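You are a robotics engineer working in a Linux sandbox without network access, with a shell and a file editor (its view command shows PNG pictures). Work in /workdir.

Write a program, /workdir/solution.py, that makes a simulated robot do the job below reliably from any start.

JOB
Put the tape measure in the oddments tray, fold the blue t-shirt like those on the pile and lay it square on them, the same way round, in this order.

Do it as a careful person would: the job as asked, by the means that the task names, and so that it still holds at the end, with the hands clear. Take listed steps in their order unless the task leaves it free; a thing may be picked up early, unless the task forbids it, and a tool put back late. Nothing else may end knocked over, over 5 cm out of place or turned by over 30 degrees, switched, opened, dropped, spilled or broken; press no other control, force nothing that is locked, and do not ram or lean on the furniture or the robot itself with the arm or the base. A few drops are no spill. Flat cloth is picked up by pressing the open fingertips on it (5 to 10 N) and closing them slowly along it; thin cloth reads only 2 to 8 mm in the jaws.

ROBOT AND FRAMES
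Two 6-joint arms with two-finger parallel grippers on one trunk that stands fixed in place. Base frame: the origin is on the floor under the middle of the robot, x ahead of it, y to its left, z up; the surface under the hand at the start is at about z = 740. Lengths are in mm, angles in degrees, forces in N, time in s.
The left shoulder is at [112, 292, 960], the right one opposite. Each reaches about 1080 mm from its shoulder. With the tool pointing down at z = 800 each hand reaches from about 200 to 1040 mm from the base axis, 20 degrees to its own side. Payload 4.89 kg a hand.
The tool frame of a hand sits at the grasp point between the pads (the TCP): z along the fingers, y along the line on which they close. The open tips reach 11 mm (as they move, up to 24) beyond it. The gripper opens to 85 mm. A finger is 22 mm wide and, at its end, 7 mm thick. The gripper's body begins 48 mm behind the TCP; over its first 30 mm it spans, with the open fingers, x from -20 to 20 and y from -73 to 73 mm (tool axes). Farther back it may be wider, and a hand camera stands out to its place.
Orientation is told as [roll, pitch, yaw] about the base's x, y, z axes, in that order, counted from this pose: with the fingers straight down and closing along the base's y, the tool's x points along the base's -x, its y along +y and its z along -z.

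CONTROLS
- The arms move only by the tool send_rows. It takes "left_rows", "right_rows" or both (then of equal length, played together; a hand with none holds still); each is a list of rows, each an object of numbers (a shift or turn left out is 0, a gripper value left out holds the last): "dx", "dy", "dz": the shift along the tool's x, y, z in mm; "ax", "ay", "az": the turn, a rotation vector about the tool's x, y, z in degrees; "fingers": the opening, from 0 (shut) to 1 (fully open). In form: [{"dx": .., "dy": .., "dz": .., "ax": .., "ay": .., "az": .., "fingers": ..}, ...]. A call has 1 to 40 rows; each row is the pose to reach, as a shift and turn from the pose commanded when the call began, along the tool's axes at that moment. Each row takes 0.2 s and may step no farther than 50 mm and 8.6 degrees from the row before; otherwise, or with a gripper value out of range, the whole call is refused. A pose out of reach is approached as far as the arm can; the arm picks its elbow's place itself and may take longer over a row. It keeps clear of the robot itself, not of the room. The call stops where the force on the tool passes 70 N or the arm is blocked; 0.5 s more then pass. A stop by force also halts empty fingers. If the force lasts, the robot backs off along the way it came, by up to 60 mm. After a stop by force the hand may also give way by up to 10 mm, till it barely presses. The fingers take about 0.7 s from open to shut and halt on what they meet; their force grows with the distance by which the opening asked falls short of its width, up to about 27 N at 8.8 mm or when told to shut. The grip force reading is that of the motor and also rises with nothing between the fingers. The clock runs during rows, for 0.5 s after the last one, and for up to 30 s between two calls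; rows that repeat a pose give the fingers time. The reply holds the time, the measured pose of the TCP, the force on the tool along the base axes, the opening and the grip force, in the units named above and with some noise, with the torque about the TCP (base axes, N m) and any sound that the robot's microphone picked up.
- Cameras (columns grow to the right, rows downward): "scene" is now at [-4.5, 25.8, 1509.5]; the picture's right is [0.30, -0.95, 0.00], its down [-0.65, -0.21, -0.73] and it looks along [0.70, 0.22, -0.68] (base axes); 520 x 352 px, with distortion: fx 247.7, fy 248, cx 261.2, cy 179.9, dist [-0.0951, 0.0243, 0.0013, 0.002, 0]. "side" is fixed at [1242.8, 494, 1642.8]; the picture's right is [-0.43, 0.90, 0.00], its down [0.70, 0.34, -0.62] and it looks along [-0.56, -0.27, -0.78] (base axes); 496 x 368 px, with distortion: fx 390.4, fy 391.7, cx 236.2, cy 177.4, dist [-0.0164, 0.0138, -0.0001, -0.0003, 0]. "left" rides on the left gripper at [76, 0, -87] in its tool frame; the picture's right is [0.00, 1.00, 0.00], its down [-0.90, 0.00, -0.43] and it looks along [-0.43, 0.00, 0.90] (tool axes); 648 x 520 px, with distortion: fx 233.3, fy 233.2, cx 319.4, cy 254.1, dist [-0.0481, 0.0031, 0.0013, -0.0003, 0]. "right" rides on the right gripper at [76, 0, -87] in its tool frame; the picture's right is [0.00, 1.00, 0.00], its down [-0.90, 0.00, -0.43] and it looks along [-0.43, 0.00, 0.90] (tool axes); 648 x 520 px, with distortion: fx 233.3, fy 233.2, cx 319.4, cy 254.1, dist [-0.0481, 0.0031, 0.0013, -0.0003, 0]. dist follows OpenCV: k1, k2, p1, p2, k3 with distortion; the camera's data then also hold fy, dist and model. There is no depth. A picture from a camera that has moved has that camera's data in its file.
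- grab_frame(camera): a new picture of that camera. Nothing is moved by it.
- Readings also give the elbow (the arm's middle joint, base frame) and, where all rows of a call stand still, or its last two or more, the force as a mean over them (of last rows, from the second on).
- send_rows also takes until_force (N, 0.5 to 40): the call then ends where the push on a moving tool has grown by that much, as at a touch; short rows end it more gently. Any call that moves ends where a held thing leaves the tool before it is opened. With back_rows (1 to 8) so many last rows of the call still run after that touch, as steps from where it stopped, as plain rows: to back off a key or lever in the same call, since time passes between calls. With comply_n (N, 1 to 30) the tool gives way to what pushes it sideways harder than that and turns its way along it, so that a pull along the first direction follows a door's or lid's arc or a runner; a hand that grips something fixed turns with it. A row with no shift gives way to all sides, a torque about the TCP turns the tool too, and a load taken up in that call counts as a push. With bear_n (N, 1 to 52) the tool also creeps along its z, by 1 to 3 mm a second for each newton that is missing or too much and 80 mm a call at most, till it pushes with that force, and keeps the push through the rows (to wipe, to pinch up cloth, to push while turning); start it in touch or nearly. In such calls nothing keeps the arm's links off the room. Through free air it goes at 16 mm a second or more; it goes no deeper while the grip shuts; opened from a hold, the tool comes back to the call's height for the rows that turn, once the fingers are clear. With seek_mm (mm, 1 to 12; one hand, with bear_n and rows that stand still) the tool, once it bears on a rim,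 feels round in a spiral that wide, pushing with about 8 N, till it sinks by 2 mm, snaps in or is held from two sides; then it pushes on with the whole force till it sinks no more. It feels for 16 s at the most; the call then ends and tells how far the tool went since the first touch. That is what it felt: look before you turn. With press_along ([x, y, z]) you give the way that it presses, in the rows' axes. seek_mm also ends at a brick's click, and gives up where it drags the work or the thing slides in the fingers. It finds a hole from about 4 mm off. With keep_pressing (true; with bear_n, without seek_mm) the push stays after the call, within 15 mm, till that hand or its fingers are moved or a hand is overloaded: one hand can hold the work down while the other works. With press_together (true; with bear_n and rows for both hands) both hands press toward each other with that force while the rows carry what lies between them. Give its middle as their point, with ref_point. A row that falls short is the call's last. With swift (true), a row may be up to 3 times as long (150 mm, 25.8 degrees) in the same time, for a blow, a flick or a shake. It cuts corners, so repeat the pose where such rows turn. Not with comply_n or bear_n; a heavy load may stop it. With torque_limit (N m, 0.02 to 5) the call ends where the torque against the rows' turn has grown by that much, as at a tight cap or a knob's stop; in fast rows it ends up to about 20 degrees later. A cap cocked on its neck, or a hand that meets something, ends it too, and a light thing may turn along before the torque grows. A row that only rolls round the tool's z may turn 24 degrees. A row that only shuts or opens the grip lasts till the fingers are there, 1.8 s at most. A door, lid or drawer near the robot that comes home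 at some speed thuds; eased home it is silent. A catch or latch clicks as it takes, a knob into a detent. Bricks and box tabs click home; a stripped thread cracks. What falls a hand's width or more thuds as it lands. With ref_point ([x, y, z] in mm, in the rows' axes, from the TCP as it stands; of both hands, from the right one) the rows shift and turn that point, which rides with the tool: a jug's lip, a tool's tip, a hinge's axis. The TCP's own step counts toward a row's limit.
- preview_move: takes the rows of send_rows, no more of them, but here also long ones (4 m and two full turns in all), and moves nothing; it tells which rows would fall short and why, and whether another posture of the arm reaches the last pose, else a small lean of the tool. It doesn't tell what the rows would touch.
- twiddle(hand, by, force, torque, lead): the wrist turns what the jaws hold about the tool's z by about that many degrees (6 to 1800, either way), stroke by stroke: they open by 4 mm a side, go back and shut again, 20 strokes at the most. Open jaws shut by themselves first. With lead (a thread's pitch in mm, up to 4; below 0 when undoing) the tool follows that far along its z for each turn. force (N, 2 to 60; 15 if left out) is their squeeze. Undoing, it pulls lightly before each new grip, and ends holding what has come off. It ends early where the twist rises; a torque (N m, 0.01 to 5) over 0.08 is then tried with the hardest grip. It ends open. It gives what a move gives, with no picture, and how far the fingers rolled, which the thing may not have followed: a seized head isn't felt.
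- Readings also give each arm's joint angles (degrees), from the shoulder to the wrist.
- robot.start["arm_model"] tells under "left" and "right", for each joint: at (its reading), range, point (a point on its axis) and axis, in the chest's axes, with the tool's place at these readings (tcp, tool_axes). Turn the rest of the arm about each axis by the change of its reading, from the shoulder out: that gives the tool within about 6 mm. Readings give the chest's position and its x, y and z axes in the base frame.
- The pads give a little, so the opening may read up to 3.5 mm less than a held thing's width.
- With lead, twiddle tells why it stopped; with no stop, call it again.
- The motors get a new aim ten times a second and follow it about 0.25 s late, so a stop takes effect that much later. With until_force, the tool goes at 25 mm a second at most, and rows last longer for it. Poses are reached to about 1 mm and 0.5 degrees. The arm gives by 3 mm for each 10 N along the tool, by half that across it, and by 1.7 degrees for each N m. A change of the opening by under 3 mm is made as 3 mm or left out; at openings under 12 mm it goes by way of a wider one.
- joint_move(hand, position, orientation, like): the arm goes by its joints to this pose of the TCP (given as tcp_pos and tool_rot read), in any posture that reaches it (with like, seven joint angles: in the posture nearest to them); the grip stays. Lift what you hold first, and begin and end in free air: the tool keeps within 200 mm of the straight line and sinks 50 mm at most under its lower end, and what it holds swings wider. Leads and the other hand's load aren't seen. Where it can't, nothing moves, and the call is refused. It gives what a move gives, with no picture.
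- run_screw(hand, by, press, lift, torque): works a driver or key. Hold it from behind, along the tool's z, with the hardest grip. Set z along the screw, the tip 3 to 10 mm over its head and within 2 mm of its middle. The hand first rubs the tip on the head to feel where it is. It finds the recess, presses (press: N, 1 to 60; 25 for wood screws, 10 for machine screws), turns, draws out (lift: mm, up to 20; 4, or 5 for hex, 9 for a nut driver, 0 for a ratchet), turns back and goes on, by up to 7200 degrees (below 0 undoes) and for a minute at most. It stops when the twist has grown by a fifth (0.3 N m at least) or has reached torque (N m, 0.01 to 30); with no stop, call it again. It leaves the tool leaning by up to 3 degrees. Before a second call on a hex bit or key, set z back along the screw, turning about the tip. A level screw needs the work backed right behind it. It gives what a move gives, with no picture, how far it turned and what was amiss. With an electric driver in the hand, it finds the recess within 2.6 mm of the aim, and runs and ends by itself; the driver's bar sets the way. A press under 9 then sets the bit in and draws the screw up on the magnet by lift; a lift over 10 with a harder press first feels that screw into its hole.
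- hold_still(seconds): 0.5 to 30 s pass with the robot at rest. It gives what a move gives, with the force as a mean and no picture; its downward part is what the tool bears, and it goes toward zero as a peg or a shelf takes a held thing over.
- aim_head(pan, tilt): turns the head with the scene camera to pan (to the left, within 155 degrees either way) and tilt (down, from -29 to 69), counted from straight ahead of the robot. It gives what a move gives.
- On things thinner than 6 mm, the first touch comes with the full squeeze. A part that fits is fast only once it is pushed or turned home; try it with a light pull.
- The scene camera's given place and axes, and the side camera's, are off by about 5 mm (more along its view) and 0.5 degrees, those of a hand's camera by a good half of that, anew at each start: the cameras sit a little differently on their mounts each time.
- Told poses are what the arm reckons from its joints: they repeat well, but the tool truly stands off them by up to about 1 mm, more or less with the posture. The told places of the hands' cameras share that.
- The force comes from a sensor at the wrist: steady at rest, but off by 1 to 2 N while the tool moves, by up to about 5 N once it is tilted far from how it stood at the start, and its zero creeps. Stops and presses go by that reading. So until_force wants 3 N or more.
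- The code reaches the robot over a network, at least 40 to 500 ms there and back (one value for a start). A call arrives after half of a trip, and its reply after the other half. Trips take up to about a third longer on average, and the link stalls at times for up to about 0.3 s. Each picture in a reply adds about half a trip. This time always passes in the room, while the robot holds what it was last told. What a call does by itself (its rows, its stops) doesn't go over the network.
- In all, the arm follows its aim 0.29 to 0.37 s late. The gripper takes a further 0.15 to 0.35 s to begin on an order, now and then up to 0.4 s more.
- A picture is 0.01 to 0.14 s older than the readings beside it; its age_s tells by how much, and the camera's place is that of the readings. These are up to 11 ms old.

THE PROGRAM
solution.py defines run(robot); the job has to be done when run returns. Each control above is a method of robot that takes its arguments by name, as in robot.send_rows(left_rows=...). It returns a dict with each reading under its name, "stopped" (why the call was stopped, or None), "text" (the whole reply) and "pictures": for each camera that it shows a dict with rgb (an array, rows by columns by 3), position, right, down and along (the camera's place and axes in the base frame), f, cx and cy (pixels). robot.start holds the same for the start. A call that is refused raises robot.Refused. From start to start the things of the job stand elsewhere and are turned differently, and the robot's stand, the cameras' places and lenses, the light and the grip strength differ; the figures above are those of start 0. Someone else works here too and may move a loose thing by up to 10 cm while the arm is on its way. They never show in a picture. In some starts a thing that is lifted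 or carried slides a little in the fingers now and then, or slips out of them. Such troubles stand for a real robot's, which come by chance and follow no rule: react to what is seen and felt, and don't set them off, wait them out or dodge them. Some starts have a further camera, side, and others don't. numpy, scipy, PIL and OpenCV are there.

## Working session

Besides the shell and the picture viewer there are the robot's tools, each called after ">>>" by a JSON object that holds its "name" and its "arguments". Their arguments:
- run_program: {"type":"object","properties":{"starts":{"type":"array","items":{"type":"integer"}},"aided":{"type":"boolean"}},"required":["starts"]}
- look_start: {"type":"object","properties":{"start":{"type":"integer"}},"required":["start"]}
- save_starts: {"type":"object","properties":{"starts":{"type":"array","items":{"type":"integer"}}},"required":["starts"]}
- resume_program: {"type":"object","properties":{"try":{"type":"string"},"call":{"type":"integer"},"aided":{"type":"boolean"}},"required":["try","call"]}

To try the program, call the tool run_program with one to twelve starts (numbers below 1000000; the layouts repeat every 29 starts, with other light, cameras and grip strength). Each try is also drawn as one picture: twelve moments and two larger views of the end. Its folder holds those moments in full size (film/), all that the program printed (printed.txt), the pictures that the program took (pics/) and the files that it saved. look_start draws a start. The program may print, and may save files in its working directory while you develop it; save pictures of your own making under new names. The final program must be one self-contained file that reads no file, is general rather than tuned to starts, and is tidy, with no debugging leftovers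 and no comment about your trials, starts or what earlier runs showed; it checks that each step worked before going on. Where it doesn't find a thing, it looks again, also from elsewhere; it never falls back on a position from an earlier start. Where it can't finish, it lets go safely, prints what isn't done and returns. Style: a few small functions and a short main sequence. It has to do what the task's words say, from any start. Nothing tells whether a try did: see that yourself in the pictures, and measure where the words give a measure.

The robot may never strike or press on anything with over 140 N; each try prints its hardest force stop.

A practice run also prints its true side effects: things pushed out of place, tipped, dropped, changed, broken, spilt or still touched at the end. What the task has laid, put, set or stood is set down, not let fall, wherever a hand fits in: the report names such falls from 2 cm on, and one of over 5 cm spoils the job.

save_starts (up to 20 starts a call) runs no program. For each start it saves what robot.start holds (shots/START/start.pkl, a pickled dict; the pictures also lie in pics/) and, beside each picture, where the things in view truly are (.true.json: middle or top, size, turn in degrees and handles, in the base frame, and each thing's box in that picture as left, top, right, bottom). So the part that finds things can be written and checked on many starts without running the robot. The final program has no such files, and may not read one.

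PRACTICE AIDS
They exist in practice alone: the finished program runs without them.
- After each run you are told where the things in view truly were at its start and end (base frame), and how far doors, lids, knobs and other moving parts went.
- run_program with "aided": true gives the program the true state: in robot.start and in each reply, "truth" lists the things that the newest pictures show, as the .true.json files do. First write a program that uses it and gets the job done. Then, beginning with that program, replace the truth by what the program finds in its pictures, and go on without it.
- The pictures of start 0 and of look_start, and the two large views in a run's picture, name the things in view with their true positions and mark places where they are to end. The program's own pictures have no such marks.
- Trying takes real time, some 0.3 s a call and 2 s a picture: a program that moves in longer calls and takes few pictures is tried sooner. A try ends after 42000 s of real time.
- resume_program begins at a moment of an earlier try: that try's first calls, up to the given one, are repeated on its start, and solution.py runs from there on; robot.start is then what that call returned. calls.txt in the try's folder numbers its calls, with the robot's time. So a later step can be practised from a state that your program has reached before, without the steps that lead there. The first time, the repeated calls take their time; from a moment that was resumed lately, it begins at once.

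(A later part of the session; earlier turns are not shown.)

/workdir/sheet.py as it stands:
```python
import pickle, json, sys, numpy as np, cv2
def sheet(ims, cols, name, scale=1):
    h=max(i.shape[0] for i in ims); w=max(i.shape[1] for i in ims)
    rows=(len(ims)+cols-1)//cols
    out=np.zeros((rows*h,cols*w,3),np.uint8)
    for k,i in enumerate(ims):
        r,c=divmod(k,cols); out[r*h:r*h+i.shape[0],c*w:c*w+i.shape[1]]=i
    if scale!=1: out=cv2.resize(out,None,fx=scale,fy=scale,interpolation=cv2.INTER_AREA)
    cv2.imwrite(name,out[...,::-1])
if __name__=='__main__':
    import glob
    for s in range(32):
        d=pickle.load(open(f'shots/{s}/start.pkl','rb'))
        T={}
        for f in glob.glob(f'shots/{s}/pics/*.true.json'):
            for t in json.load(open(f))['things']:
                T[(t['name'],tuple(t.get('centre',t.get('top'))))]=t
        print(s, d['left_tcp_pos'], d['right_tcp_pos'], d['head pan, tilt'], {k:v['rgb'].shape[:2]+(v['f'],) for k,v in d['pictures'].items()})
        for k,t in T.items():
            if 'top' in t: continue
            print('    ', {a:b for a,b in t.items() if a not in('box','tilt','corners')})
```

```bash
cd /workdir; sed -n 420,700p prog.py
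```

```text
    if not rig.move({hand: [(tape + hold, rot)]}, speed=8, until_force=5):
        rig.go({hand: [rig.shifted(hand, 7 * UP)]})
    rig.jaws({hand: [0]})
    if holds_tape(rig, hand):
        return hold
    rig.jaws({hand: [1]})
    return None


def aloft(rig, hand):
    return np.r_[rig.tip(hand)[:2], PILE_TOP + 46], rig.rot(hand)


def set_down(rig, hand, tip, rot):
    """Lowers the tape measure till it bears, and lets go unless it met something too early."""
    if rig.move({hand: [(np.r_[tip[:2], PILE_TOP + 46], rot), (tip + 34 * UP, rot)]}):
        rig.move({hand: [(tip - 6 * UP, rot)]}, speed=8, until_force=4)
        if rig.tip(hand)[2] < tip[2] + 13:
            rig.jaws({hand: [.78]})


def bring_closer(rig, scene):
    """The right hand moves the tape measure to where the left one can take it."""
    hold = take_tape(rig, 'right', scene)
    rot = rig.rot('right')
    if hold is not None and rig.move({'right': [aloft(rig, 'right')]}):
        set_down(rig, 'right', scene.pile.at(-110, 70) + hold, rot)


def bring_to_tray(rig, scene):
    """The left hand sets the tape measure down with its fingers in two corners of the tray."""
    rig.go({'right': [(point(640, -330, 360), tool(0, 10))]})
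    hold, tray = take_tape(rig, 'left', scene), scene.tray
    rot = rig.rot('left')

    def turn():
        return tool(tray.turn + 45 - bearing('left', scene.tape)) @ DOWN

    for _ in range(3):
        if hold is None or not holds_tape(rig, 'left'):
            return
        beside = [(tray.middle + shift, turn() @ rot) for shift in ([70, -150, 90], [60, -90, 130])]
        if rig.move({'left': [aloft(rig, 'left')] + beside}):
            tray = find_tray(rig.look('left')) or tray
            set_down(rig, 'left', tray.middle + 4 * UP + turn() @ hold, turn() @ rot)


def stow_tape(rig):
    for _ in range(8):
        scene = survey(rig)
        if np.linalg.norm(scene.tape - scene.tray.middle) < 32:
            return scene
        hand = 'right' if lean_of(tape_grip('left', scene.tape)) > 26 else 'left'
        (bring_closer if hand == 'right' else bring_to_tray)(rig, scene)
        if holds_tape(rig, hand):
            break
        rig.go({hand: [rig.shifted(hand, 110 * UP)]})
    raise Trouble('the tape measure did not get into the tray')


# ---------------------------------------------------------------- the t-shirt

def release(rig):
    """Opens both hands and draws them off the cloth."""
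    rig.jaws({hand: [.38] for hand in HANDS})
    rig.go({hand: [rig.shifted(hand, 45 * UP - 25 * rig.rot(hand)[:, 2])] for hand in HANDS})


def tighten(rig):
    """Fingers that have halted on a loose gather squeeze weakly; eased and shut again, they grip hard."""
    for _ in range(3):
        weak = [hand for hand in HANDS if rig.squeeze(hand) < 10]
        if weak:
            rig.jaws({hand: [min(1., (rig.gap(hand) + 3) / 85)] for hand in weak})
            rig.jaws({hand: [0] for hand in weak})


def pinch(rig, grips, force):
    """Gathers the cloth at a grip for each hand and lifts it a little. Tells whether both have it."""
    def at(*heights):
        return {hand: [(grip.tip + height * UP + touching(grip.rot), grip.rot) for height in heights]
                for hand, grip in grips.items()}

    def held():
        return all(rig.gap(hand) > grip.thickness for hand, grip in grips.items())

    rig.go(at(100, 25, 5), fingers={hand: grip.opening for hand, grip in grips.items()})
    rig.jaws({hand: [grip.opening] * 3 + [0] for hand, grip in grips.items()}, bear_n=force)
    tighten(rig)
    if held() and rig.move(at(60)) and held():
        return True
    rig.go(at(10))
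    release(rig)
    rig.go(at(120))
    return False


def pick_up(rig, what, plan, force=6):
    """Pinches the cloth where `plan` says, looking anew till both hands have it."""
    for attempt in range(4):
        grips = plan(attempt)
        if grips and pinch(rig, grips, force + attempt):
            return grips
    raise Trouble(what + ' could not be picked up')


def carry(rig, ways, **options):
    rig.go(ways, **options)
    if min(map(rig.gap, HANDS)) < .7:
        raise Trouble('the t-shirt slipped out of a hand')


def hem_grips(rig, corners):
    def grip(hand, corner):
        tip = corner.at(14, -27 * SIDE[hand])
        return Grip(tip, in_reach(hand, tip + 25 * UP, tool(corner.turn), corner.turn), .42)

    first = {hand: grip(hand, corner) for hand, corner in corners.items()}
    rig.go({hand: [(each.tip + 100 * UP, each.rot)] for hand, each in first.items()}, fingers=.42)
    seen = {hand: find_corner(rig.look(hand), hand, corner) for hand, corner in corners.items()}
    return {hand: grip(hand, corner) for hand, corner in seen.items()} if all(seen.values()) else None


def spread(rig, scene):
    """Lays the t-shirt face up beside the pile, its hem over the table's edge. Gives where the lettering is due."""
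    edge, pile, span, top = scene.edge, scene.pile, 442, 565
    y = min(max(pile_side(pile, edge + 330) + 235, pile_side(pile, edge) + 250), scene.tray.middle[1] - 300)
    pick_up(rig, 'the hem', lambda again: hem_grips(rig, (survey(rig) if again else scene).corners))
    carry(rig, abreast([(780, 340, 25), (edge + 90, 620, 42), (edge + 90, 730, 45)], y, span), rest=3)

    # The cloth lies down without sliding while the hands sink as fast as they travel.
    foot = min(edge - 228, farthest(y, span, top) - top)
    carry(rig, abreast([(foot + 2 * top - 690, 690, 45), (foot + top, top, 45)], y, span), speed=40)
    carry(rig, abreast([(foot + top, top - 25, 45), (foot + 350, 325, 30), (foot + 140, 140, 20),
                        (edge - 130, 0, 10), (edge - 75, -130, 15)], y, span))
    rig.jaws({hand: [.5] for hand in HANDS})
    rig.go(abreast([(edge - 120, -90, 12), (edge - 120, 140, 10)], y, span))
    return point(foot + 515, y, 10)


def waist_grips(rig, due):
    rig.go({'left': [(due + [0, 70, 300], tool(0, 10))], 'right': [(due + [-210, -260, 220], tool(45, 10))]})
    mark, = look_for(rig, 'the lettering', {'left': rig.shifted('left', 0)}, lambda view: [find_print(view, due)])
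    tips = {hand: point(mark.middle[0] - PRINT_TO_WAIST, mark.middle[1] + 205 * SIDE[hand]) for hand in HANDS}
    return {hand: Grip(tip, in_reach(hand, tip + 25 * UP, tool(-90 * SIDE[hand]), 90), .6)
            for hand, tip in tips.items()}


def double(rig, scene, due):
    """Folds the hem half under, with the left side on the table by the pile. Gives the fold's middle."""
    edge, pile, span = scene.edge, scene.pile, 406
    grips = pick_up(rig, 'the waist', lambda again: waist_grips(rig, due))
    x, y, _ = (grips['left'].tip + grips['right'].tip) / 2
    fold = point(edge + 18, max(pile_side(pile, edge + 335) - 72, pile_side(pile, edge) - 101))
    far = min(fold[0] + 455, farthest(fold[1], span, 340))
    rise = abreast([(x + 20, 200, 20), (x + 70, 400, 35), (edge + 330, 440, 45)], y, span, -90)
    over = abreast([(far - 25, 440, 50), (far, 385, 55)], fold[1], span, -90)
    carry(rig, {hand: rise[hand] + over[hand] for hand in HANDS}, rest=2)

    # Both ends touch down too far out, so that they are drawn straight.
    ways = abreast([(far, 322, 55), (fold[0] + 130, 128, 30), (fold[0], 20, 25)], fold[1], span, -90)
    for *_, (tip, _) in ways.values():
        tip[2] += (PILE_TOP - TABLE) * on_pile(pile, tip, 25)
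    carry(rig, ways, speed=40)
    release(rig)
    return fold


def side_grips(rig, scene, fold, inset):
    """Both ends of the line that becomes the left side; the far one takes in shoulder and hem."""
    stands = {hand: (fold + [90, y, 330], tool(0, 14)) for hand, y in zip(HANDS, (280, -10))}
    due = np.r_[fold[0] + PRINT_TO_WAIST, fold[1], PILE_TOP + 3]
    (near, far), mark = look_for(rig, 'the doubled t-shirt', stands, lambda left, right: (
        find_ends(left, scene.edge, fold[1] + 144), find_print(right, due)))
    if abs(mark.middle[0] - near - PRINT_TO_WAIST) > 40 or abs(mark.turn) > 12:
        raise Trouble('the cross fold came out wrong')
    slant = 113 * np.radians(mark.turn)
    shoulder = mark.middle[0] + PRINT_TO_SHOULDER - slant
    hem = min(far, near + SHOULDER_TO_HEM - (shoulder - near))
    waist = (near + mark.middle[0] - PRINT_TO_WAIST) / 2
    first = point(max(waist + 21, scene.edge + 16), mark.middle[1] + 145, 2)
    second = point(min(hem - 20, shoulder - 3) - inset, max(mark.middle[1] + 134 + slant, fold[1] + 129), 2)
    grips = {'left': Grip(first, tool(-10, 18), .5),
             'right': Grip(second, in_reach('right', second + 25 * UP, tool(10, 15), 10), .9, thickness=4.4)}
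    rig.go({hand: [(grips[hand].tip + shift, grips[hand].rot)]
            for hand, shift in zip(HANDS, ([0, 110, 200], [-30, -90, 200]))})
    return grips


def far_pose(tip, turn, roll, pitch):
    """The right hand's pose at `tip` over the pile, as near to the roll and pitch asked as reach and headroom allow."""
    rolls, pitches = np.mgrid[0:61:3, 0:81:2].reshape(2, -1)
    rots = tipped(turn + 90, rolls) @ tipped(turn + 10, pitches) @ tool(turn + 10)
    crowded = max(turn, 0)
    cost = (.3 + crowded / 6) * (rolls - roll * (1 + crowded / 55)) ** 2 + (pitches - pitch) ** 2
    short = np.maximum(12 - spare_reach('right', tip, rots[:, :, 2]), 0)
    low = np.maximum(PILE_TOP + 35 - tip[2] - headroom(rots), 0)
    best = np.argmin(cost + 1e3 * short + 50 * low)
    return tip + max(0, low[best] - 5) * UP, rots[best]


def in_line(way, pile, span):
    """One hand `span` behind the other along the pile, through way points (ahead, left, up) of the near one.

    The far hand is rolled to pass the near one. It keeps higher and to the right, so that no pleat forms.
    """
    ways = {hand: [] for hand in HANDS}
    for ahead, left, up in way:
        roll = np.interp(up, [22, 148, 298, 389], [8, 20, 30, 37])
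        higher, pitch = (np.interp(up, [22, 290], ends) for ends in ([0, 12], [20, 55]))
        for start in ahead - np.arange(0, 60, 4):
            tip, rot = far_pose(pile.at(start + span, left - 12, up + higher), pile.turn, roll, pitch)
            if spare_reach('right', tip, rot[None, :, 2])[0] > 6:
                break
        ways['left'].append((pile.at(start, left, up), tool(pile.turn - 10, 25 + roll / 2.4, pile.turn - 55)))
        ways['right'].append((tip, rot))
    return ways


def stack(rig, scene, fold):
    """Hangs the doubled t-shirt over the pile and lets it down to the right and back, so that both sides go under."""
    grips = pick_up(rig, 'the side', lambda again: side_grips(rig, scene, fold, 20 * again), force=7)
    pile, span = scene.pile, np.linalg.norm(grips['right'].tip - grips['left'].tip) + 9
    carry(rig, in_line([(-170, 85, 296), (-180, 62, 504)], pile, span), rest=3)
    carry(rig, in_line([(-180, 62, 474), (-180, -31, 383), (-180, -125, 292)], pile, span), speed=35)
    carry(rig, in_line([(-174, -44, 140), (-166, 129, 22)], pile, span), speed=35)
    release(rig)
    rig.go({'left': [(pile.middle + [-150, 330, 280], tool(-20, 18))]})


def pat(rig, pile):
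    """Presses the folds flat along both sides."""
    for ahead in (110, 30, -50, -130):
        for left in (106, -106):
            tip, rot = far_pose(pile.at(ahead, left, 12), pile.turn, 0, 10)
            rise = np.r_[rig.tip('right')[:2], PILE_TOP + 90], rig.rot('right')
            rig.move({'right': [rise, (tip + 78 * UP, rot), (tip, rot)]}, speed=30)
    rig.go({'right': [rig.shifted('right', 100 * UP)]})


def inspect(rig, pile):
    """Checks the t-shirt's lettering and outline against the pile."""
    def find(view):
        parts = blobs(cloth(chart(view, PILE_TOP + 12)) & (XS > 560), 4e4)
        return find_print(view, pile.at(-30, 0, 25)), spots(parts[0]) if parts else None

    mark, shirt = look_for(rig, 'the folded t-shirt', {'right': (pile.middle + [-60, 0, 360], tool(0, 8))}, find)
    centred = (abs(pile.offset(mark.middle) - [-30, 0]) < 25).all() and abs(mark.turn - pile.turn) < 8
    if not (centred and on_pile(pile, shirt, 25)):
        raise Trouble('it does not lie square on the pile')


# ---------------------------------------------------------------- the job

def give_up(rig):
    """Sets down over the table whatever is held, lets go and takes the hands clear."""
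    holding = [hand for hand in HANDS if rig.gap(hand) > .7 and rig.squeeze(hand) > 3]
    if holding:
        x, _, z = np.min([rig.tip(hand) for hand in HANDS], 0)
        above = np.array([max(0, 720 - x), 0, PILE_TOP + 100 - z])
        rig.move({hand: [rig.shifted(hand, np.maximum(above, 0) * UP), rig.shifted(hand, above)] for hand in HANDS})
        rig.move({hand: [rig.shifted(hand, -132 * UP)] for hand in holding}, speed=10, until_force=5)
    rig.jaws({hand: [1] for hand in HANDS})
    rig.move({hand: [rig.shifted(hand, max(0, TABLE + 250 - rig.tip(hand)[2]) * UP)] for hand in HANDS})


def run(robot):
    rig = Rig(robot)
    to_do = ['put the tape measure in the tray', 'fold the t-shirt and lay it square on the pile']
    try:
        scene = stow_tape(rig)
        to_do.pop(0)
        lettering = spread(rig, scene)
        fold = double(rig, scene, lettering)
        stack(rig, scene, fold)
        pat(rig, scene.pile)
        inspect(rig, scene.pile)
        print('Done: the tape measure is in the tray and the t-shirt lies folded on the pile.')
    except (Trouble, robot.Refused) as trouble:
        print(f'Not done: {"; ".join(to_do)} ({trouble}).')
        give_up(rig)
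```

```bash
cd /workdir; S="2032 2063 2101 2143 2174 2189 2215 2234 2267 2307 2340 2358"; python3 final.py 022 $S; cat phases.py; cat hook.py
```

```text
2032 left(near,mid,far)    6    5    5 | right    1   -2    0 | far end(l,neck,r)    4   -3   10 | width +5
2063 left(near,mid,far)   14   10   15 | right    6   -2   -6 | far end(l,neck,r)   16    6   17 | width +24
2101 left(near,mid,far)    7    2    2 | right   -6  -15  -13 | far end(l,neck,r)    3   -3   10 | width +17
2143 left(near,mid,far)   10    1    4 | right   -2   -8   -8 | far end(l,neck,r)    8    0   14 | width +14
2174 left(near,mid,far)   14    5    3 | right    6   -4   -5 | far end(l,neck,r)   10    3    7 | width +12
2189 left(near,mid,far)   10    7    5 | right    4    7    8 | far end(l,neck,r)    3    7   24 | width -2
2215 left(near,mid,far)    1   -1    0 | right    0  -10  -11 | far end(l,neck,r)    0    3   20 | width +11
2234 left(near,mid,far)   12    7   13 | right   -3  -13   -8 | far end(l,neck,r)   10    5   14 | width +23
2267 left(near,mid,far)   13    4    3 | right   -7  -15  -12 | far end(l,neck,r)    4    1   10 | width +17
2307 left(near,mid,far)    1    2    4 | right   -6  -15  -12 | far end(l,neck,r)   -1    2   17 | width +19
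2340 left(near,mid,far)   13    7   13 | right    4   -7   -7 | far end(l,neck,r)    5    0    8 | width +23
2358 left(near,mid,far)    8   12   12 | right    0   -5    0 | far end(l,neck,r)   -5   -3   -2 | width +13
mean [10.  5.  7. -0. -8. -6.  5.  2. 13. 15.]
std [4. 4. 5. 5. 7. 6. 6. 4. 7. 7.]
"""python3 phases.py run names starts: truth in the true pile's axes"""
import sys,pickle,os,glob,numpy as np,prog
from prog import Box
run,names=sys.argv[1],sys.argv[2].split(',')
PILES=pickle.load(open('piles.pkl','rb'))
for n in names:
    rows=[]
    for s in sys.argv[3:]:
        d=f'runs/{run}_start{s}'; f=f'{d}/{n}.pkl'
        if not os.path.exists(f): continue
        T=pickle.load(open(f,'rb')).get('truth') or []; sh=[t for t in T if t['name']=='blue works t-shirt']
        c,y,_=PILES[int(s)%29]; b=Box(np.array(c),y)
        if not sh: continue
        t=sh[0]; q=lambda P:[*b.offset(np.array(P)),P[2]-779]
        C=sorted(t['corners'],key=lambda P:np.arctan2(*b.offset(np.array(P))[::-1]))
        r=np.array([q(P) for P in C+[t['neck']]+t['own_corners']]); rows.append(r)
        if os.environ.get('V'): print(n,'%3s'%s,'%5.1f %4d'%(y,c[0]),' | '.join('%4d,%4d,%3d'%tuple(x) for x in r))
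    if rows:
        print(n,'mean',' '*9,' | '.join('%4d,%4d,%3d'%tuple(x) for x in np.mean(rows,0).round()))
        print(n,'std ',' '*9,' | '.join('%4d,%4d,%3d'%tuple(x) for x in np.std(rows,0).round()))


import builtins, pickle, sys, collections
np.set_printoptions(precision=1, suppress=True, linewidth=250)
def print(*a, **k): builtins.print(*a, file=open('log.txt', 'a')); a and str(a[0]).startswith(('Done', 'Not')) and builtins.print(*a)
STEPS = ('take_tape', 'set_down', 'bring_closer', 'bring_to_tray', 'survey', 'stow_tape', 'hem_grips', 'waist_grips', 'side_grips', 'spread', 'double', 'stack', 'inspect', 'give_up', 'pat')
COUNT = collections.Counter()
def where(kind):
    f = sys._getframe(2); names = []
    while f: names.append(f.f_code.co_name); f = f.f_back
    step = next((n for n in names if n in STEPS), 'x'); step += '_pinch' if 'pinch' in names else ''
    COUNT[step, kind] += 1
    return '%s%d' % (step, COUNT[step, kind])
def show(rig, tag):
    r = rig.last
    print(tag, 't=%.1f' % r['t'], (r['stopped'] or '')[:70], ' | '.join('%s %s lean %.0f F%s gap %s@%s' % (h[0], rig.tip(h).round().astype(int).tolist(), lean_of(rig.rot(h)), np.round(r[h + '_force']).astype(int).tolist(), r[h + '_finger_gap'], r[h + '_grasp_force']) for h in HANDS))
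def keep(rig, camera, name, tell=False):
    if camera not in rig.robot.start['pictures'] and camera == 'side' and not RESUMED: camera = 'scene'
    r = rig.robot.grab_frame(camera=camera); pic = r['pictures'][camera]; truth = r.get('truth')
    pickle.dump(dict(pic, truth=truth), open(name + '.pkl', 'wb'))
    for t in truth or []:
        if tell and t['name'] == 'blue works t-shirt': print('   ', name, {k: t[k] for k in ('own_corners', 'neck', 'top_z', 'lies_open', 'corners')})
    return pic
RESUMED = False
SHOTS = {'spread1': 'a', 'spread3': 'b', 'double_pinch2': 'c', 'double1': 'd', 'double3': 'e', 'stack_pinch2': 'f', 'stack1': 'g', 'stack2': 'h', 'stack3': 'k', 'stack5': 'l', 'inspect1': 'm'}
def _look(rig, camera): return keep(rig, camera, where(camera) + '_' + camera)
def _move(rig, *a, _old=Rig.move, **k):
    ok = _old(rig, *a, **k); tag = where('move'); show(rig, tag + ('' if ok else ' FALSE'))
    if not ok: print(rig.last['text'][-400:].replace('\n', ' '))
    if tag in SHOTS: keep(rig, 'side', SHOTS[tag], True)
    return ok
def _jaws(rig, *a, _old=Rig.jaws, **k): _old(rig, *a, **k); show(rig, 'jaws_' + where('jaws'))
Rig.look, Rig.move, Rig.jaws = _look, _move, _jaws
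WATCH = dict(read_scene=(), take_tape=('tape',), hem_grips=('corners', 'seen'), waist_grips=('due', 'mark'), spread=('top', 'foot'), double=('fold', 'far'),
             side_grips=('near', 'far', 'mark', 'shoulder', 'hem', 'first', 'second'), inspect=('mark', 'centred'))
def _prof(frame, event, arg):
    n = frame.f_code.co_name
    if event == 'return' and n in WATCH:
        L = frame.f_locals; print('#' + n, arg if n == 'read_scene' else '', *['%s=%s' % (k, L[k]) for k in WATCH[n] if k in L])
_run = run
def run(robot):
    sys.setprofile(_prof)
    try: vary(robot); _run(robot)
    finally: sys.setprofile(None)
def vary(robot): pass
```

View /workdir/v/t.png

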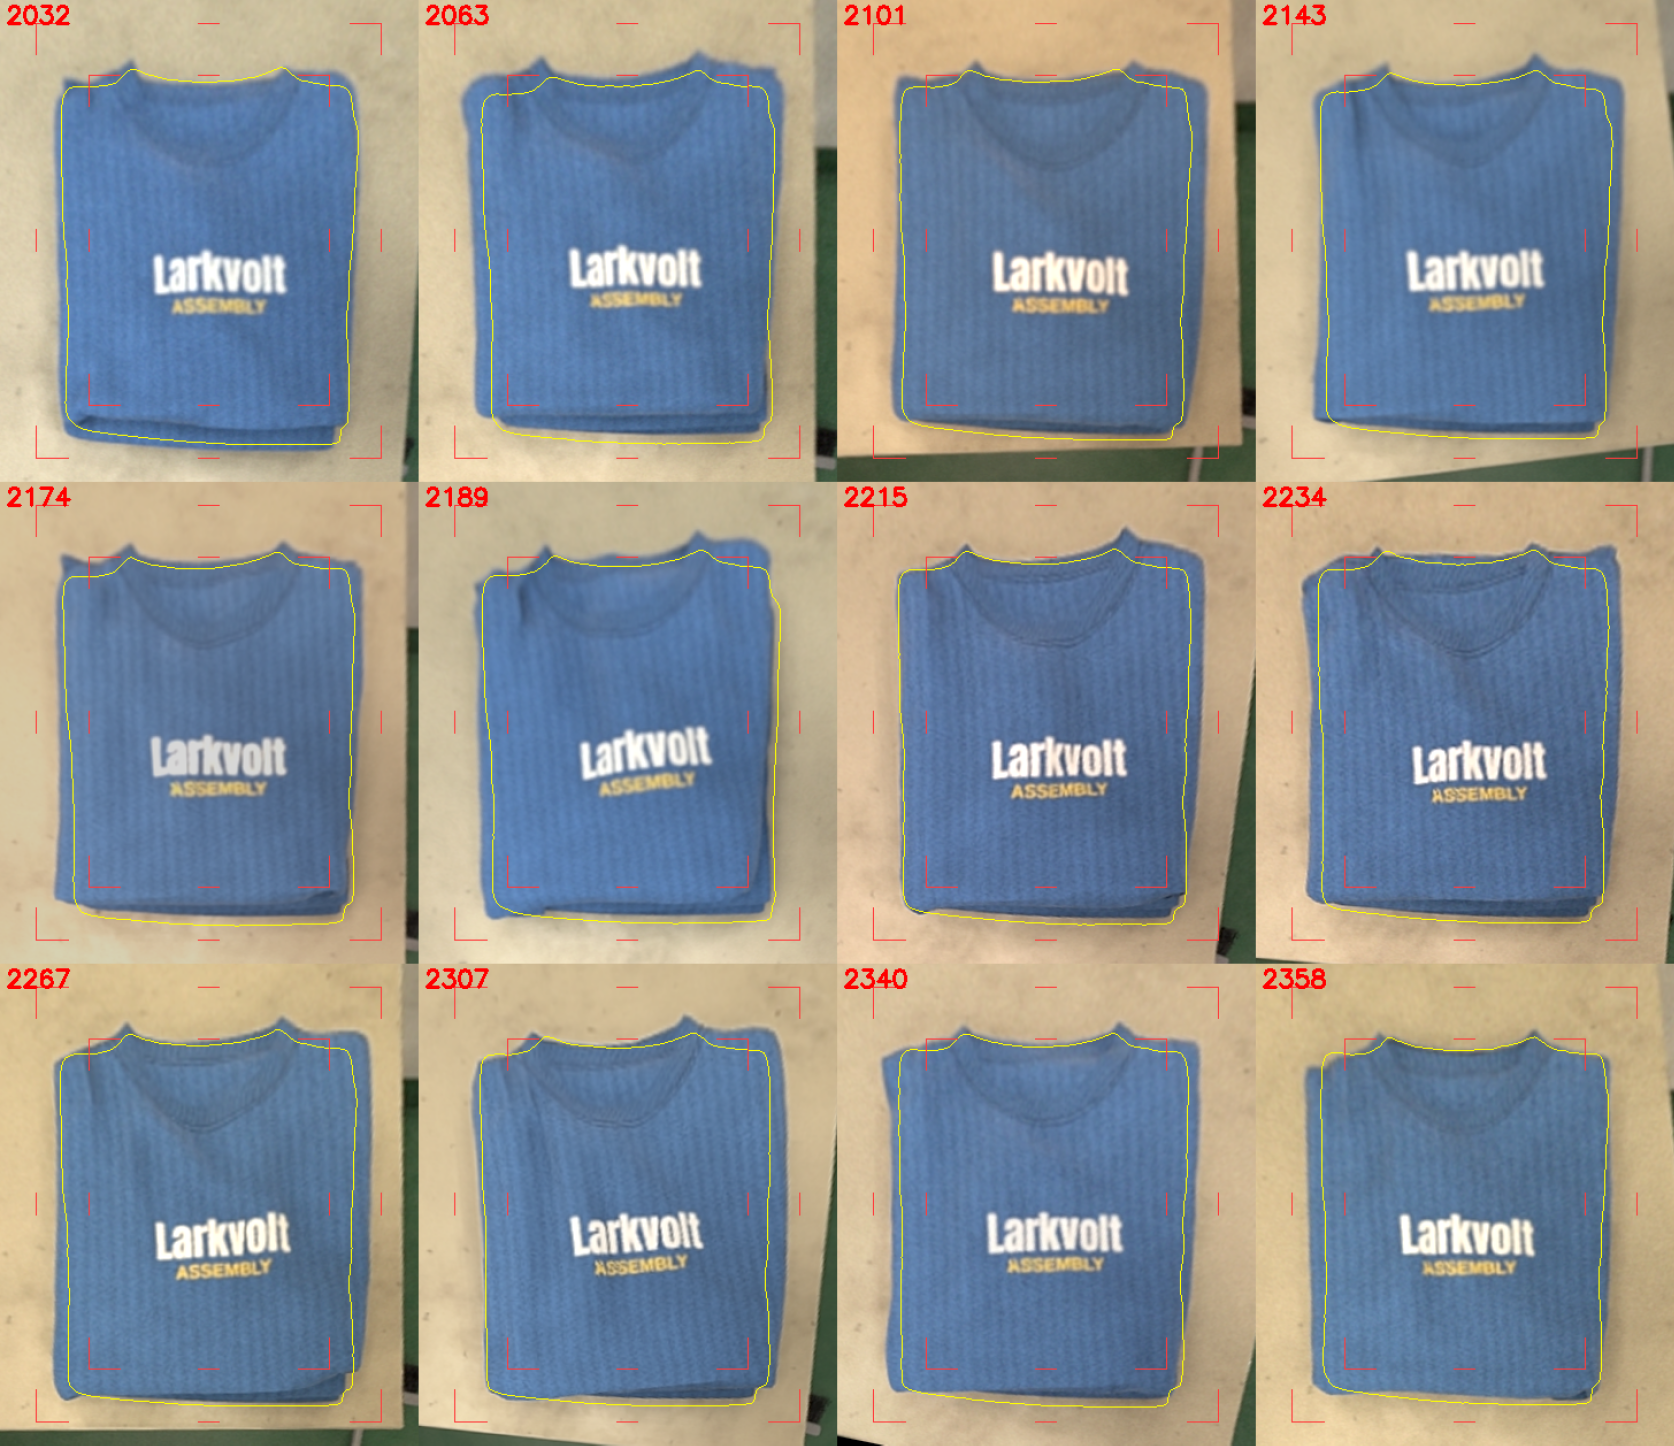

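```bash
cd /workdir; S="2032 2063 2101 2143 2174 2189 2215 2234 2267 2307 2340 2358"; V=1 python3 phases.py 022 k,m $S; cat runs/022_start2032/log.txt | cut -c1-260
```

```text
k 2032   4.0  874 -176,-123, 29 |  148,-139, 11 |  151, 123, 13 | -178, 127, 24 |  157,   2,  5 |  156,  72,  2 |  126, -21,  2 |   47,   3,  1 |   10, -19, 17
k 2063   1.0  889 -164,-114, 26 |  164,-139,  9 |  159, 133, 15 | -173, 138, 26 |  163,   8,  6 |  164,  83,  2 |  166, -60,  2 |   62,  27,  1 |   31, -17, 11
k 2101  -2.0  858 -179,-130, 27 |  143,-156, 13 |  153, 124, 13 | -179, 127, 28 |  156, -10,  8 |  156,  77,  2 |  143, -47,  2 |   39,  21,  1 |   21, -26, 17
k 2143  -7.0  826 -173,-132, 32 |  148,-154,  4 |  146, 124, 12 | -181, 134, 28 |  160,   8,  2 |  153,  89,  2 |  142, -38,  2 |   63,  38,  1 |   29, -16, 11
k 2174   0.5  888 -156,-115, 35 |  166,-136,  7 |  168, 128, 11 | -172, 140, 23 |  167,   8,  7 |  170,  76,  3 |  158, -33,  2 |   51,  40,  2 |   34, -11, 19
k 2189  -6.0  870 -167,-102, 19 |  160,-128, 13 |  145, 124, 18 | -183, 139, 26 |  160,   8,  5 |  149, 108,  1 |  143,   9,  1 |   74,  -4,  1 |   11, -26, 28
k 2215   8.0  869 -163,-126, 28 |  150,-148, 21 |  145, 120, 17 | -187, 125,  8 |  160,  -2,  6 |  149,  51,  4 |  154, -59,  2 |   52,  26,  1 |   38,   3, 23
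k 2234   5.0  852 -166,-132, 22 |  165,-143, 15 |  158, 136, 22 | -183, 132, 25 |  152,   5,  7 |  135, 116,  1 |  153, -35,  2 |   57,  25,  1 |   10, -28, 11
k 2267   0.0  818 -157,-132, 27 |  153,-152, 13 |  141, 124, 17 | -192, 126, 21 |  162,   3,  2 |  144,  68,  2 |  141, -38,  2 |   56,  30,  1 |   10, -35,  8
k 2307   6.0  890 -174,-132, 40 |  158,-141, 21 |  150, 111, 20 | -185, 122, 27 |  158,  15,  2 |  125,  76,  2 |  129, -27,  2 |   66,  18,  1 |    9, -19, 15
k 2340  13.0  922 -182,-118, 41 |  152,-145, 17 |  137, 131, 21 | -190, 132, 19 |  159,   1,  2 |  133, 115,  1 |  123, -13,  1 |   44,  21,  1 |   18, -22, 11
k 2358  -6.0  937 -183,-125, 23 |  140,-139, 11 |  139, 120, 16 | -195, 127, 23 |  145,   9,  2 |  127,  71,  2 |  108, -18,  2 |   29,  17,  1 |   10, -25,  9
k mean           -170,-124, 29 |  154,-144, 13 |  150, 125, 16 | -184, 131, 23 |  159,   5,  4 |  147,  84,  2 |  141, -32,  2 |   54,  22,  1 |   20, -20, 15
k std               9,   9,  7 |    8,   8,  5 |    9,   6,  3 |    7,   6,  5 |    5,   6,  2 |   14,  19,  1 |   16,  19,  0 |   12,  12,  0 |   11,   9,  6
m 2032   4.0  874 -174,-131, 20 |  148,-141,  8 |  151, 135,  6 | -171, 131, 26 |  158,  -1,  3 |  156,  71,  2 |  126, -21,  1 |   47,   3,  1 |   11, -20, 17
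m 2063   1.0  889 -164,-115, 17 |  165,-144, 12 |  149, 150, 16 | -159, 146, 18 |  165,   4,  6 |  164,  83,  2 |  166, -60,  2 |   62,  27,  1 |   32, -17, 11
m 2101  -2.0  858 -178,-132, 19 |  143,-157, 11 |  151, 140,  5 | -167, 137,  9 |  156, -11,  4 |  156,  76,  2 |  143, -48,  2 |   39,  21,  1 |   22, -27, 17
m 2143  -7.0  826 -171,-134, 21 |  151,-152, 13 |  144, 137, -1 | -170, 140, 24 |  160,   3,  2 |  150,  86,  2 |  142, -38,  2 |   63,  38,  2 |   29, -18,  8
m 2174   0.5  888 -155,-119, 22 |  166,-137,  6 |  163, 146, 12 | -159, 154, 16 |  167,   6,  5 |  168,  74,  2 |  158, -34,  2 |   51,  40,  1 |   34, -12, 19
m 2189  -6.0  870 -165,-107,  9 |  159,-134, 10 |  139, 144, 11 | -180, 138,  8 |  163,   1,  7 |  146, 105,  2 |  143,   9,  1 |   74,  -4,  1 |   12, -28, 28
m 2215   8.0  869 -162,-131, 18 |  150,-151, 16 |  135, 137,  9 | -182, 117, 15 |  160,  -5,  3 |  149,  48,  3 |  154, -59,  2 |   52,  26,  1 |   38,   0, 23
m 2234   5.0  852 -164,-134, 15 |  164,-146, 14 |  142, 146, -6 | -168, 142, 14 |  152,   4,  7 |  140, 107,  2 |  153, -35,  2 |   57,  25,  1 |   11, -28, 11
m 2267   0.0  818 -155,-138, 26 |  153,-154, 12 |  143, 139,  9 | -182, 131, 21 |  163,   0,  2 |  145,  68,  2 |  141, -39,  2 |   56,  30,  1 |   10, -35,  7
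m 2307   6.0  890 -175,-135, 16 |  157,-144, 18 |  125, 146,  1 | -178, 126, 20 |  160,  12,  2 |  125,  76,  2 |  129, -27,  2 |   66,  18,  1 |    8, -21, 15
m 2340  13.0  922 -182,-119, 24 |  151,-147, 13 |  126, 149, 27 | -178, 137, 19 |  158,  -1,  2 |  135, 110,  2 |  123, -13,  1 |   44,  21,  1 |   18, -23, 11
m 2358  -6.0  937 -183,-127, 18 |  139,-141, 10 |  120, 151,  6 | -180, 139, 14 |  147,   6,  2 |  126,  69,  2 |  109, -19,  2 |   29,  17,  1 |   11, -24,  9
m mean           -169,-127, 19 |  154,-146, 12 |  141, 144,  8 | -173, 137, 17 |  160,   2,  4 |  147,  82,  2 |  141, -32,  2 |   54,  22,  1 |   20, -21, 15
m std               9,   9,  4 |    8,   7,  3 |   12,   5,  8 |    8,   9,  5 |    5,   6,  2 |   13,  18,  0 |   16,  19,  0 |   12,  12,  0 |   10,   9,  6
survey1 t=2.4  l [680, 420, 1130] lean 18 F[0, 0, 0] gap 85.3@0.1 | r [680, -120, 1130] lean 18 F[-1, 0, 0] gap 85.3@0.0
#read_scene Scene(edge=np.float64(603.0), pile=Box(middle=array([881. , -88.3, 779. ]), turn=4.398705005645752), tray=Box(middle=array([704., 740., 740.]), turn=0.0), tape=array([841.4, -82.7, 779. ]), corners={'left': Box(middle=array([795.5, 642.3, 740. ]), 
bring_to_tray1 t=5.3  l [680, 420, 1130] lean 18 F[0, 0, 0] gap 85.3@0.1 | r [640, -329, 1099] lean 10 F[0, 0, 0] gap 85.3@0.0
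take_tape1 t=9.1  l [840, -83, 908] lean 8 F[-1, 0, -1] gap 85.3@0.0 | r [640, -330, 1100] lean 10 F[0, 0, 0] gap 85.3@0.1
take_tape2 t=11.1  l [836, -82, 809] lean 6 F[0, 0, 0] gap 85.3@0.0 | r [640, -330, 1100] lean 10 F[0, 0, 1] gap 85.3@0.1
take_tape3 t=13.5  l [836, -82, 783] lean 5 F[0, 0, 0] gap 85.3@0.0 | r [640, -330, 1100] lean 10 F[0, 0, 0] gap 85.3@0.1
jaws_take_tape1 t=15.3  l [836, -82, 782] lean 5 F[0, 0, 0] gap 0.0@17.1 | r [640, -330, 1100] lean 10 F[0, 0, 0] gap 85.3@0.1
jaws_take_tape2 t=17.2  l [836, -82, 782] lean 5 F[0, 0, 0] gap 85.3@0.1 | r [640, -330, 1100] lean 10 F[0, 0, 0] gap 85.3@0.1
#take_tape  tape=[835.7 -81.9 779. ]
stow_tape1 t=19.0  l [835, -82, 892] lean 7 F[0, 0, 0] gap 85.3@0.2 | r [640, -330, 1100] lean 10 F[0, 0, 0] gap 85.3@0.0
survey2 t=22.8  l [680, 420, 1131] lean 19 F[1, -1, 0] gap 85.3@0.0 | r [680, -120, 1129] lean 18 F[0, 0, 1] gap 85.3@0.1
#read_scene Scene(edge=np.float64(603.0), pile=Box(middle=array([881.8, -87.3, 779. ]), turn=3.8140745162963867), tray=Box(middle=array([704., 741., 740.]), turn=0.0), tape=array([759. , -46.3, 779. ]), corners={'left': Box(middle=array([797.7, 644.5, 740. ]),
bring_to_tray2 t=25.6  l [680, 420, 1131] lean 19 F[0, -1, -1] gap 85.3@0.0 | r [640, -330, 1101] lean 10 F[0, 0, 1] gap 85.3@0.1
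take_tape4 t=29.1  l [759, -47, 910] lean 0 F[0, 0, 0] gap 85.3@0.1 | r [640, -330, 1101] lean 10 F[0, 0, 1] gap 85.3@0.1
take_tape5 t=31.1  l [755, -45, 809] lean 0 F[0, 0, 0] gap 85.3@0.1 | r [640, -330, 1101] lean 10 F[0, 0, 0] gap 85.3@0.1
take_tape6 t=33.2  l [754, -46, 781] lean 0 F[0, 0, 0] gap 85.3@0.0 | r [640, -330, 1101] lean 10 F[0, 0, 1] gap 85.3@0.1
jaws_take_tape3 t=35.5  l [754, -46, 782] lean 0 F[0, 0, 0] gap 53.6@22.0 | r [640, -330, 1101] lean 10 F[0, 0, 0] gap 85.3@0.1
#take_tape  tape=[753.9 -45.7 779. ]
bring_to_tray3 t=40.1  l [763, 651, 871] lean 1 F[0, 0, -1] gap 53.6@22.4 | r [640, -330, 1101] lean 10 F[0, 0, 0] gap 85.3@0.0
set_down1 t=42.3  l [702, 746, 780] lean 0 F[0, 0, -1] gap 53.6@22.7 | r [640, -330, 1101] lean 10 F[-1, 0, 0] gap 85.3@0.0
set_down2 FALSE t=44.8 stopped in row 7 (left hand): the force on the tool changed by as much l [702, 746, 747] lean 0 F[0, 0, 1] gap 53.6@22.1 | r [640, -330, 1101] lean 10 F[-1, 0, 0] gap 85.3@0.1
89.3, -4.8] right_elbow: [95.2, -416.0, 1383.7] left joints allow a turn about the tool's z of: [180.0, -160.0] chest position: [-0.2, 0.1, 960.1] chest axes: [[1.0, 0.0, 0.0], [0.0, 1.0, 0.0], [0.0, 0.0, 1.0]] head pan, tilt: [22.7, 43.5] stopped in row 7 (le
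jaws_set_down1 t=46.2  l [702, 746, 747] lean 0 F[0, 0, 0] gap 66.2@0.0 | r [640, -330, 1101] lean 10 F[-1, 0, 0] gap 85.3@0.1
stow_tape2 t=47.9  l [701, 746, 856] lean 0 F[0, 0, -1] gap 66.2@0.1 | r [640, -330, 1101] lean 10 F[-1, 0, 0] gap 85.3@0.1
survey3 t=51.1  l [679, 419, 1130] lean 18 F[0, 0, 0] gap 85.3@0.1 | r [681, -120, 1130] lean 18 F[0, 0, 0] gap 85.3@0.0
#read_scene Scene(edge=np.float64(603.0), pile=Box(middle=array([881.4, -87.4, 779. ]), turn=4.23639440536499), tray=Box(middle=array([704., 741., 740.]), turn=0.0), tape=array([702.7, 746.5, 740. ]), corners={'left': Box(middle=array([795.6, 642.4, 740. ]), t
hem_grips1 t=55.1  l [802, 614, 840] lean 0 F[0, 0, 0] gap 36.0@0.0 | r [845, 205, 840] lean 22 F[1, 0, 0] gap 35.3@0.1
#hem_grips  corners={'left': Box(middle=array([795.6, 642.4, 740. ]), turn=np.float64(-15.725836074035946)), 'right': Box(middle=array([849. , 175.1, 740. ]), turn=np.float64(33.36407853132265))} seen={'left': Box(middle=array([797.3, 641.8, 740. ]), turn=np.f
spread_pinch1 t=57.3  l [803, 611, 745] lean 0 F[0, 1, 0] gap 36.0@0.0 | r [845, 207, 749] lean 22 F[1, 1, 0] gap 35.3@0.0
jaws_spread_pinch1 t=60.4  l [804, 611, 741] lean 0 F[-1, 0, 5] gap 4.0@22.8 | r [849, 210, 746] lean 22 F[1, 2, 6] gap 4.0@20.7
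spread_pinch2 t=62.0  l [802, 611, 796] lean 0 F[0, 0, -1] gap 4.0@22.4 | r [845, 207, 798] lean 22 F[-1, 2, -1] gap 4.0@20.5
spread1 t=67.2  l [693, 515, 1469] lean 45 F[0, -3, -2] gap 4.0@23.0 | r [696, 72, 1470] lean 55 F[0, 2, 0] gap 4.0@20.6
    a {'own_corners': [[686.0, 525.0, 1453.0], [688.0, 65.0, 1448.0], [694.0, 58.0, 917.0], [686.0, 540.0, 970.0]], 'neck': [706.0, 311.0, 822.0], 'top_z': 1488.0, 'lies_open': 0.09, 'corners': [[753.0, 40.0, 914.0], [740.0, 564.0, 955.0], [659.0, 546.0, 975.0
spread2 t=70.3  l [941, 517, 1307] lean 45 F[0, -3, -1] gap 4.0@22.7 | r [940, 74, 1305] lean 73 F[-1, 3, 0] gap 4.0@20.7
spread3 t=76.1  l [529, 511, 610] lean 15 F[0, -1, 0] gap 4.0@22.2 | r [527, 77, 611] lean 15 F[0, 1, 1] gap 4.0@19.9
    b {'own_corners': [[515.0, 524.0, 600.0], [507.0, 69.0, 597.0], [945.0, 65.0, 741.0], [938.0, 567.0, 748.0]], 'neck': [831.0, 303.0, 742.0], 'top_z': 799.0, 'lies_open': 0.64, 'corners': [[991.0, 78.0, 758.0], [941.0, 590.0, 752.0], [515.0, 524.0, 600.0], 
jaws_spread1 t=77.8  l [529, 512, 610] lean 15 F[0, 0, 0] gap 42.8@0.2 | r [527, 77, 611] lean 15 F[0, 0, 0] gap 43.2@0.1
spread4 t=80.5  l [483, 516, 880] lean 10 F[1, 0, 0] gap 42.8@0.0 | r [482, 74, 880] lean 10 F[0, 0, 0] gap 43.2@0.0
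#spread  top=565 foot=375.0
waist_grips1 t=83.9  l [891, 365, 1049] lean 10 F[0, 0, 0] gap 42.8@0.0 | r [680, 35, 970] lean 10 F[0, 0, 0] gap 43.2@0.2
#waist_grips  due=[890.  294.8 750. ] mark=Box(middle=array([897.8, 298. , 750. ]), turn=1.301952600479126)
double_pinch1 t=88.1  l [749, 504, 745] lean 0 F[0, 0, 0] gap 50.8@0.1 | r [749, 93, 745] lean 0 F[0, 0, 1] gap 50.8@0.1
jaws_double_pinch1 t=94.5  l [750, 503, 741] lean 0 F[-1, 0, 6] gap 4.0@23.3 | r [750, 93, 743] lean 0 F[-1, 1, 6] gap 6.5@4.8
jaws_double_pinch2 t=96.5  l [750, 503, 741] lean 0 F[-2, 0, 6] gap 4.0@23.0 | r [749, 93, 744] lean 0 F[0, 1, 2] gap 9.7@0.0
jaws_double_pinch3 t=98.5  l [750, 503, 741] lean 0 F[-2, 0, 6] gap 4.0@23.3 | r [749, 93, 744] lean 0 F[0, 0, 2] gap 3.6@23.2
double_pinch2 t=100.1  l [748, 503, 797] lean 0 F[0, 0, 0] gap 4.0@22.8 | r [749, 92, 797] lean 0 F[0, 0, 0] gap 3.6@22.9
    c {'own_corners': [[554.0, 519.0, 593.0], [573.0, 57.0, 601.0], [928.0, 63.0, 741.0], [911.0, 574.0, 747.0]], 'neck': [811.0, 300.0, 742.0], 'top_z': 814.0, 'lies_open': 0.52, 'corners': [[968.0, 81.0, 768.0], [898.0, 609.0, 742.0], [554.0, 519.0, 593.0], 
double1 t=105.8  l [1074, 191, 1126] lean 55 F[0, -1, -1] gap 3.6@23.0 | r [1075, -216, 1124] lean 55 F[0, 1, 0] gap 3.2@22.8
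    d {'own_corners': [[1023.0, 216.0, 812.0], [1036.0, -255.0, 820.0], [1079.0, -272.0, 912.0], [1079.0, 242.0, 939.0]], 'neck': [1078.0, -10.0, 801.0], 'top_z': 1140.0, 'lies_open': 0.12, 'corners': [[1128.0, -274.0, 908.0], [1135.0, 252.0, 944.0], [1023.0, 
double2 t=110.5  l [621, 192, 760] lean 25 F[0, -1, 0] gap 3.6@23.0 | r [621, -215, 760] lean 25 F[0, 0, 1] gap 3.2@22.5
jaws_double1 t=112.0  l [621, 192, 760] lean 25 F[1, 0, 0] gap 32.8@0.0 | r [621, -215, 760] lean 25 F[0, 0, 0] gap 32.4@0.1
double3 t=113.6  l [610, 193, 827] lean 25 F[1, 0, 0] gap 32.8@0.0 | r [611, -215, 828] lean 25 F[0, 0, 0] gap 32.4@0.1
    e {'own_corners': [[929.0, 212.0, 742.0], [906.0, -234.0, 744.0], [828.0, -267.0, 742.0], [800.0, 243.0, 748.0]], 'neck': [938.0, -16.0, 785.0], 'top_z': 794.0, 'lies_open': 0.47, 'corners': [[907.0, -237.0, 756.0], [929.0, 212.0, 742.0], [614.0, 219.0, 75
#double  fold=[621.  -11.8 740. ] far=1076.0
side_grips1 t=117.3  l [711, 269, 1070] lean 14 F[0, 0, 0] gap 85.3@0.1 | r [711, -21, 1069] lean 14 F[0, 0, 0] gap 85.3@0.0
side_grips2 t=119.9  l [625, 238, 942] lean 18 F[0, 0, -1] gap 85.3@0.1 | r [879, 27, 942] lean 23 F[0, 0, 0] gap 85.3@0.0
#side_grips  near=610.0 far=928.0 mark=Box(middle=array([749.4, -16. , 782. ]), turn=-0.9240493774414062) shoulder=920.2578553665587 hem=928.0 first=[626.2 129.  742. ] second=[908.  117.2 742. ]
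stack_pinch1 t=122.3  l [627, 129, 750] lean 18 F[1, 0, 0] gap 42.5@0.1 | r [908, 118, 753] lean 24 F[0, 1, 2] gap 77.0@0.1
jaws_stack_pinch1 t=128.7  l [629, 129, 746] lean 18 F[0, 1, 7] gap 4.3@6.1 | r [911, 119, 749] lean 24 F[-2, 0, 8] gap 7.2@10.6
jaws_stack_pinch2 t=131.3  l [629, 130, 747] lean 18 F[0, 0, 1] gap 8.3@0.2 | r [911, 119, 749] lean 24 F[-2, -1, 7] gap 7.2@10.8
jaws_stack_pinch3 t=137.1  l [629, 130, 747] lean 18 F[1, 0, 2] gap 4.3@8.4 | r [911, 119, 749] lean 24 F[-2, 0, 7] gap 7.2@11.5
jaws_stack_pinch4 t=138.7  l [629, 130, 748] lean 18 F[1, 0, 1] gap 6.8@0.4 | r [911, 119, 749] lean 24 F[-2, 0, 7] gap 7.2@11.0
jaws_stack_pinch5 t=140.4  l [629, 130, 747] lean 18 F[1, 0, 2] gap 3.2@21.6 | r [911, 119, 749] lean 24 F[-2, -1, 7] gap 7.2@11.4
stack_pinch2 t=142.0  l [626, 129, 801] lean 18 F[1, 0, -1] gap 3.2@22.0 | r [908, 117, 802] lean 23 F[0, 0, 0] gap 6.8@9.8
    f {'own_corners': [[937.0, 155.0, 747.0], [914.0, -236.0, 763.0], [830.0, -262.0, 741.0], [801.0, 211.0, 748.0]], 'neck': [940.0, 13.0, 785.0], 'top_z': 826.0, 'lies_open': 0.43, 'corners': [[914.0, -236.0, 763.0], [937.0, 155.0, 747.0], [618.0, 197.0, 784
stack1 t=146.3  l [697, -40, 1283] lean 40 F[2, 0, -2] gap 3.2@21.8 | r [986, -32, 1295] lean 68 F[-3, 2, -2] gap 6.8@9.6
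    g {'own_corners': [[1017.0, -7.0, 1251.0], [998.0, -3.0, 909.0], [914.0, -58.0, 816.0], [874.0, 2.0, 1133.0]], 'neck': [1014.0, -44.0, 1182.0], 'top_z': 1313.0, 'lies_open': 0.08, 'corners': [[1042.0, -31.0, 1109.0], [1017.0, -7.0, 1251.0], [687.0, 5.0, 12
stack2 t=149.5  l [710, -227, 1073] lean 38 F[4, -1, -2] gap 3.2@21.3 | r [1003, -216, 1083] lean 66 F[-4, 2, -2] gap 6.8@9.5
    h {'own_corners': [[1032.0, -191.0, 1038.0], [1002.0, -94.0, 785.0], [921.0, -75.0, 780.0], [887.0, -182.0, 921.0]], 'neck': [1032.0, -222.0, 971.0], 'top_z': 1102.0, 'lies_open': 0.15, 'corners': [[1036.0, -239.0, 1052.0], [1002.0, -94.0, 785.0], [776.0, 
stack3 t=153.2  l [706, 30, 801] lean 28 F[2, -1, 0] gap 3.2@21.9 | r [998, 39, 800] lean 34 F[-2, -1, 1] gap 6.8@9.4
    k {'own_corners': [[1025.0, 1.0, 781.0], [1002.0, -95.0, 781.0], [921.0, -75.0, 780.0], [886.0, -101.0, 796.0]], 'neck': [1031.0, -69.0, 784.0], 'top_z': 827.0, 'lies_open': 0.26, 'corners': [[1032.0, -211.0, 790.0], [1016.0, 52.0, 792.0], [687.0, 33.0, 80
jaws_stack1 t=154.9  l [706, 30, 801] lean 28 F[0, 0, -1] gap 32.4@0.0 | r [998, 39, 800] lean 34 F[0, 1, 0] gap 32.4@0.0
stack4 t=156.5  l [699, 39, 868] lean 28 F[0, 0, -1] gap 32.4@0.0 | r [986, 31, 866] lean 34 F[1, 1, 0] gap 32.8@0.1
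stack5 t=159.1  l [733, 243, 1059] lean 18 F[0, 0, -1] gap 32.4@0.1 | r [986, 31, 865] lean 34 F[0, 1, -1] gap 32.8@0.0
    l {'own_corners': [[1025.0, 0.0, 781.0], [1002.0, -95.0, 780.0], [921.0, -75.0, 780.0], [887.0, -103.0, 796.0]], 'neck': [1032.0, -71.0, 782.0], 'top_z': 824.0, 'lies_open': 0.27, 'corners': [[1032.0, -211.0, 790.0], [1016.0, 62.0, 791.0], [692.0, 34.0, 79
pat1 t=161.2  l [733, 243, 1059] lean 18 F[0, 0, -1] gap 32.4@0.0 | r [984, 26, 793] lean 28 F[-1, 1, 3] gap 32.8@0.1
pat2 t=165.0  l [733, 243, 1059] lean 18 F[0, 0, 0] gap 32.4@0.1 | r [999, -184, 791] lean 14 F[0, 0, 2] gap 32.4@0.1
pat3 t=168.8  l [733, 243, 1059] lean 18 F[0, 0, 0] gap 32.4@0.2 | r [903, 20, 791] lean 10 F[0, 0, 2] gap 32.8@0.3
pat4 t=173.5  l [733, 243, 1059] lean 18 F[0, 0, 0] gap 32.4@0.1 | r [920, -191, 790] lean 10 F[0, 0, 3] gap 32.8@0.1
pat5 t=177.3  l [733, 243, 1059] lean 18 F[0, 0, 0] gap 32.4@0.1 | r [825, 15, 791] lean 10 F[0, 0, 2] gap 32.8@0.6
pat6 t=181.1  l [733, 243, 1059] lean 18 F[0, 0, 0] gap 32.4@0.2 | r [839, -197, 790] lean 10 F[0, -1, 2] gap 32.4@0.2
pat7 t=184.8  l [733, 243, 1059] lean 18 F[1, 0, 0] gap 32.4@0.0 | r [743, 9, 791] lean 10 F[0, 0, 2] gap 32.8@0.5
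pat8 t=188.6  l [733, 243, 1059] lean 18 F[0, 0, 0] gap 32.4@0.0 | r [761, -203, 791] lean 10 F[0, 0, 3] gap 32.8@0.3
pat9 t=191.3  l [733, 243, 1059] lean 18 F[0, 0, 0] gap 32.4@0.0 | r [761, -203, 891] lean 10 F[0, 0, 0] gap 32.8@0.1
inspect1 t=194.0  l [733, 243, 1059] lean 18 F[1, 0, 0] gap 32.4@0.1 | r [822, -87, 1139] lean 9 F[0, 0, 0] gap 85.0@0.0
    m {'own_corners': [[1025.0, 0.0, 781.0], [1002.0, -95.0, 780.0], [921.0, -75.0, 780.0], [887.0, -102.0, 796.0]], 'neck': [1032.0, -72.0, 782.0], 'top_z': 816.0, 'lies_open': 0.28, 'corners': [[1032.0, -213.0, 787.0], [1016.0, 64.0, 785.0], [694.0, 37.0, 80
#inspect  mark=Box(middle=array([849. , -99.7, 804. ]), turn=5.013113975524902) centred=True
Done: the tape measure is in the tray and the t-shirt lies folded on the pile.
```

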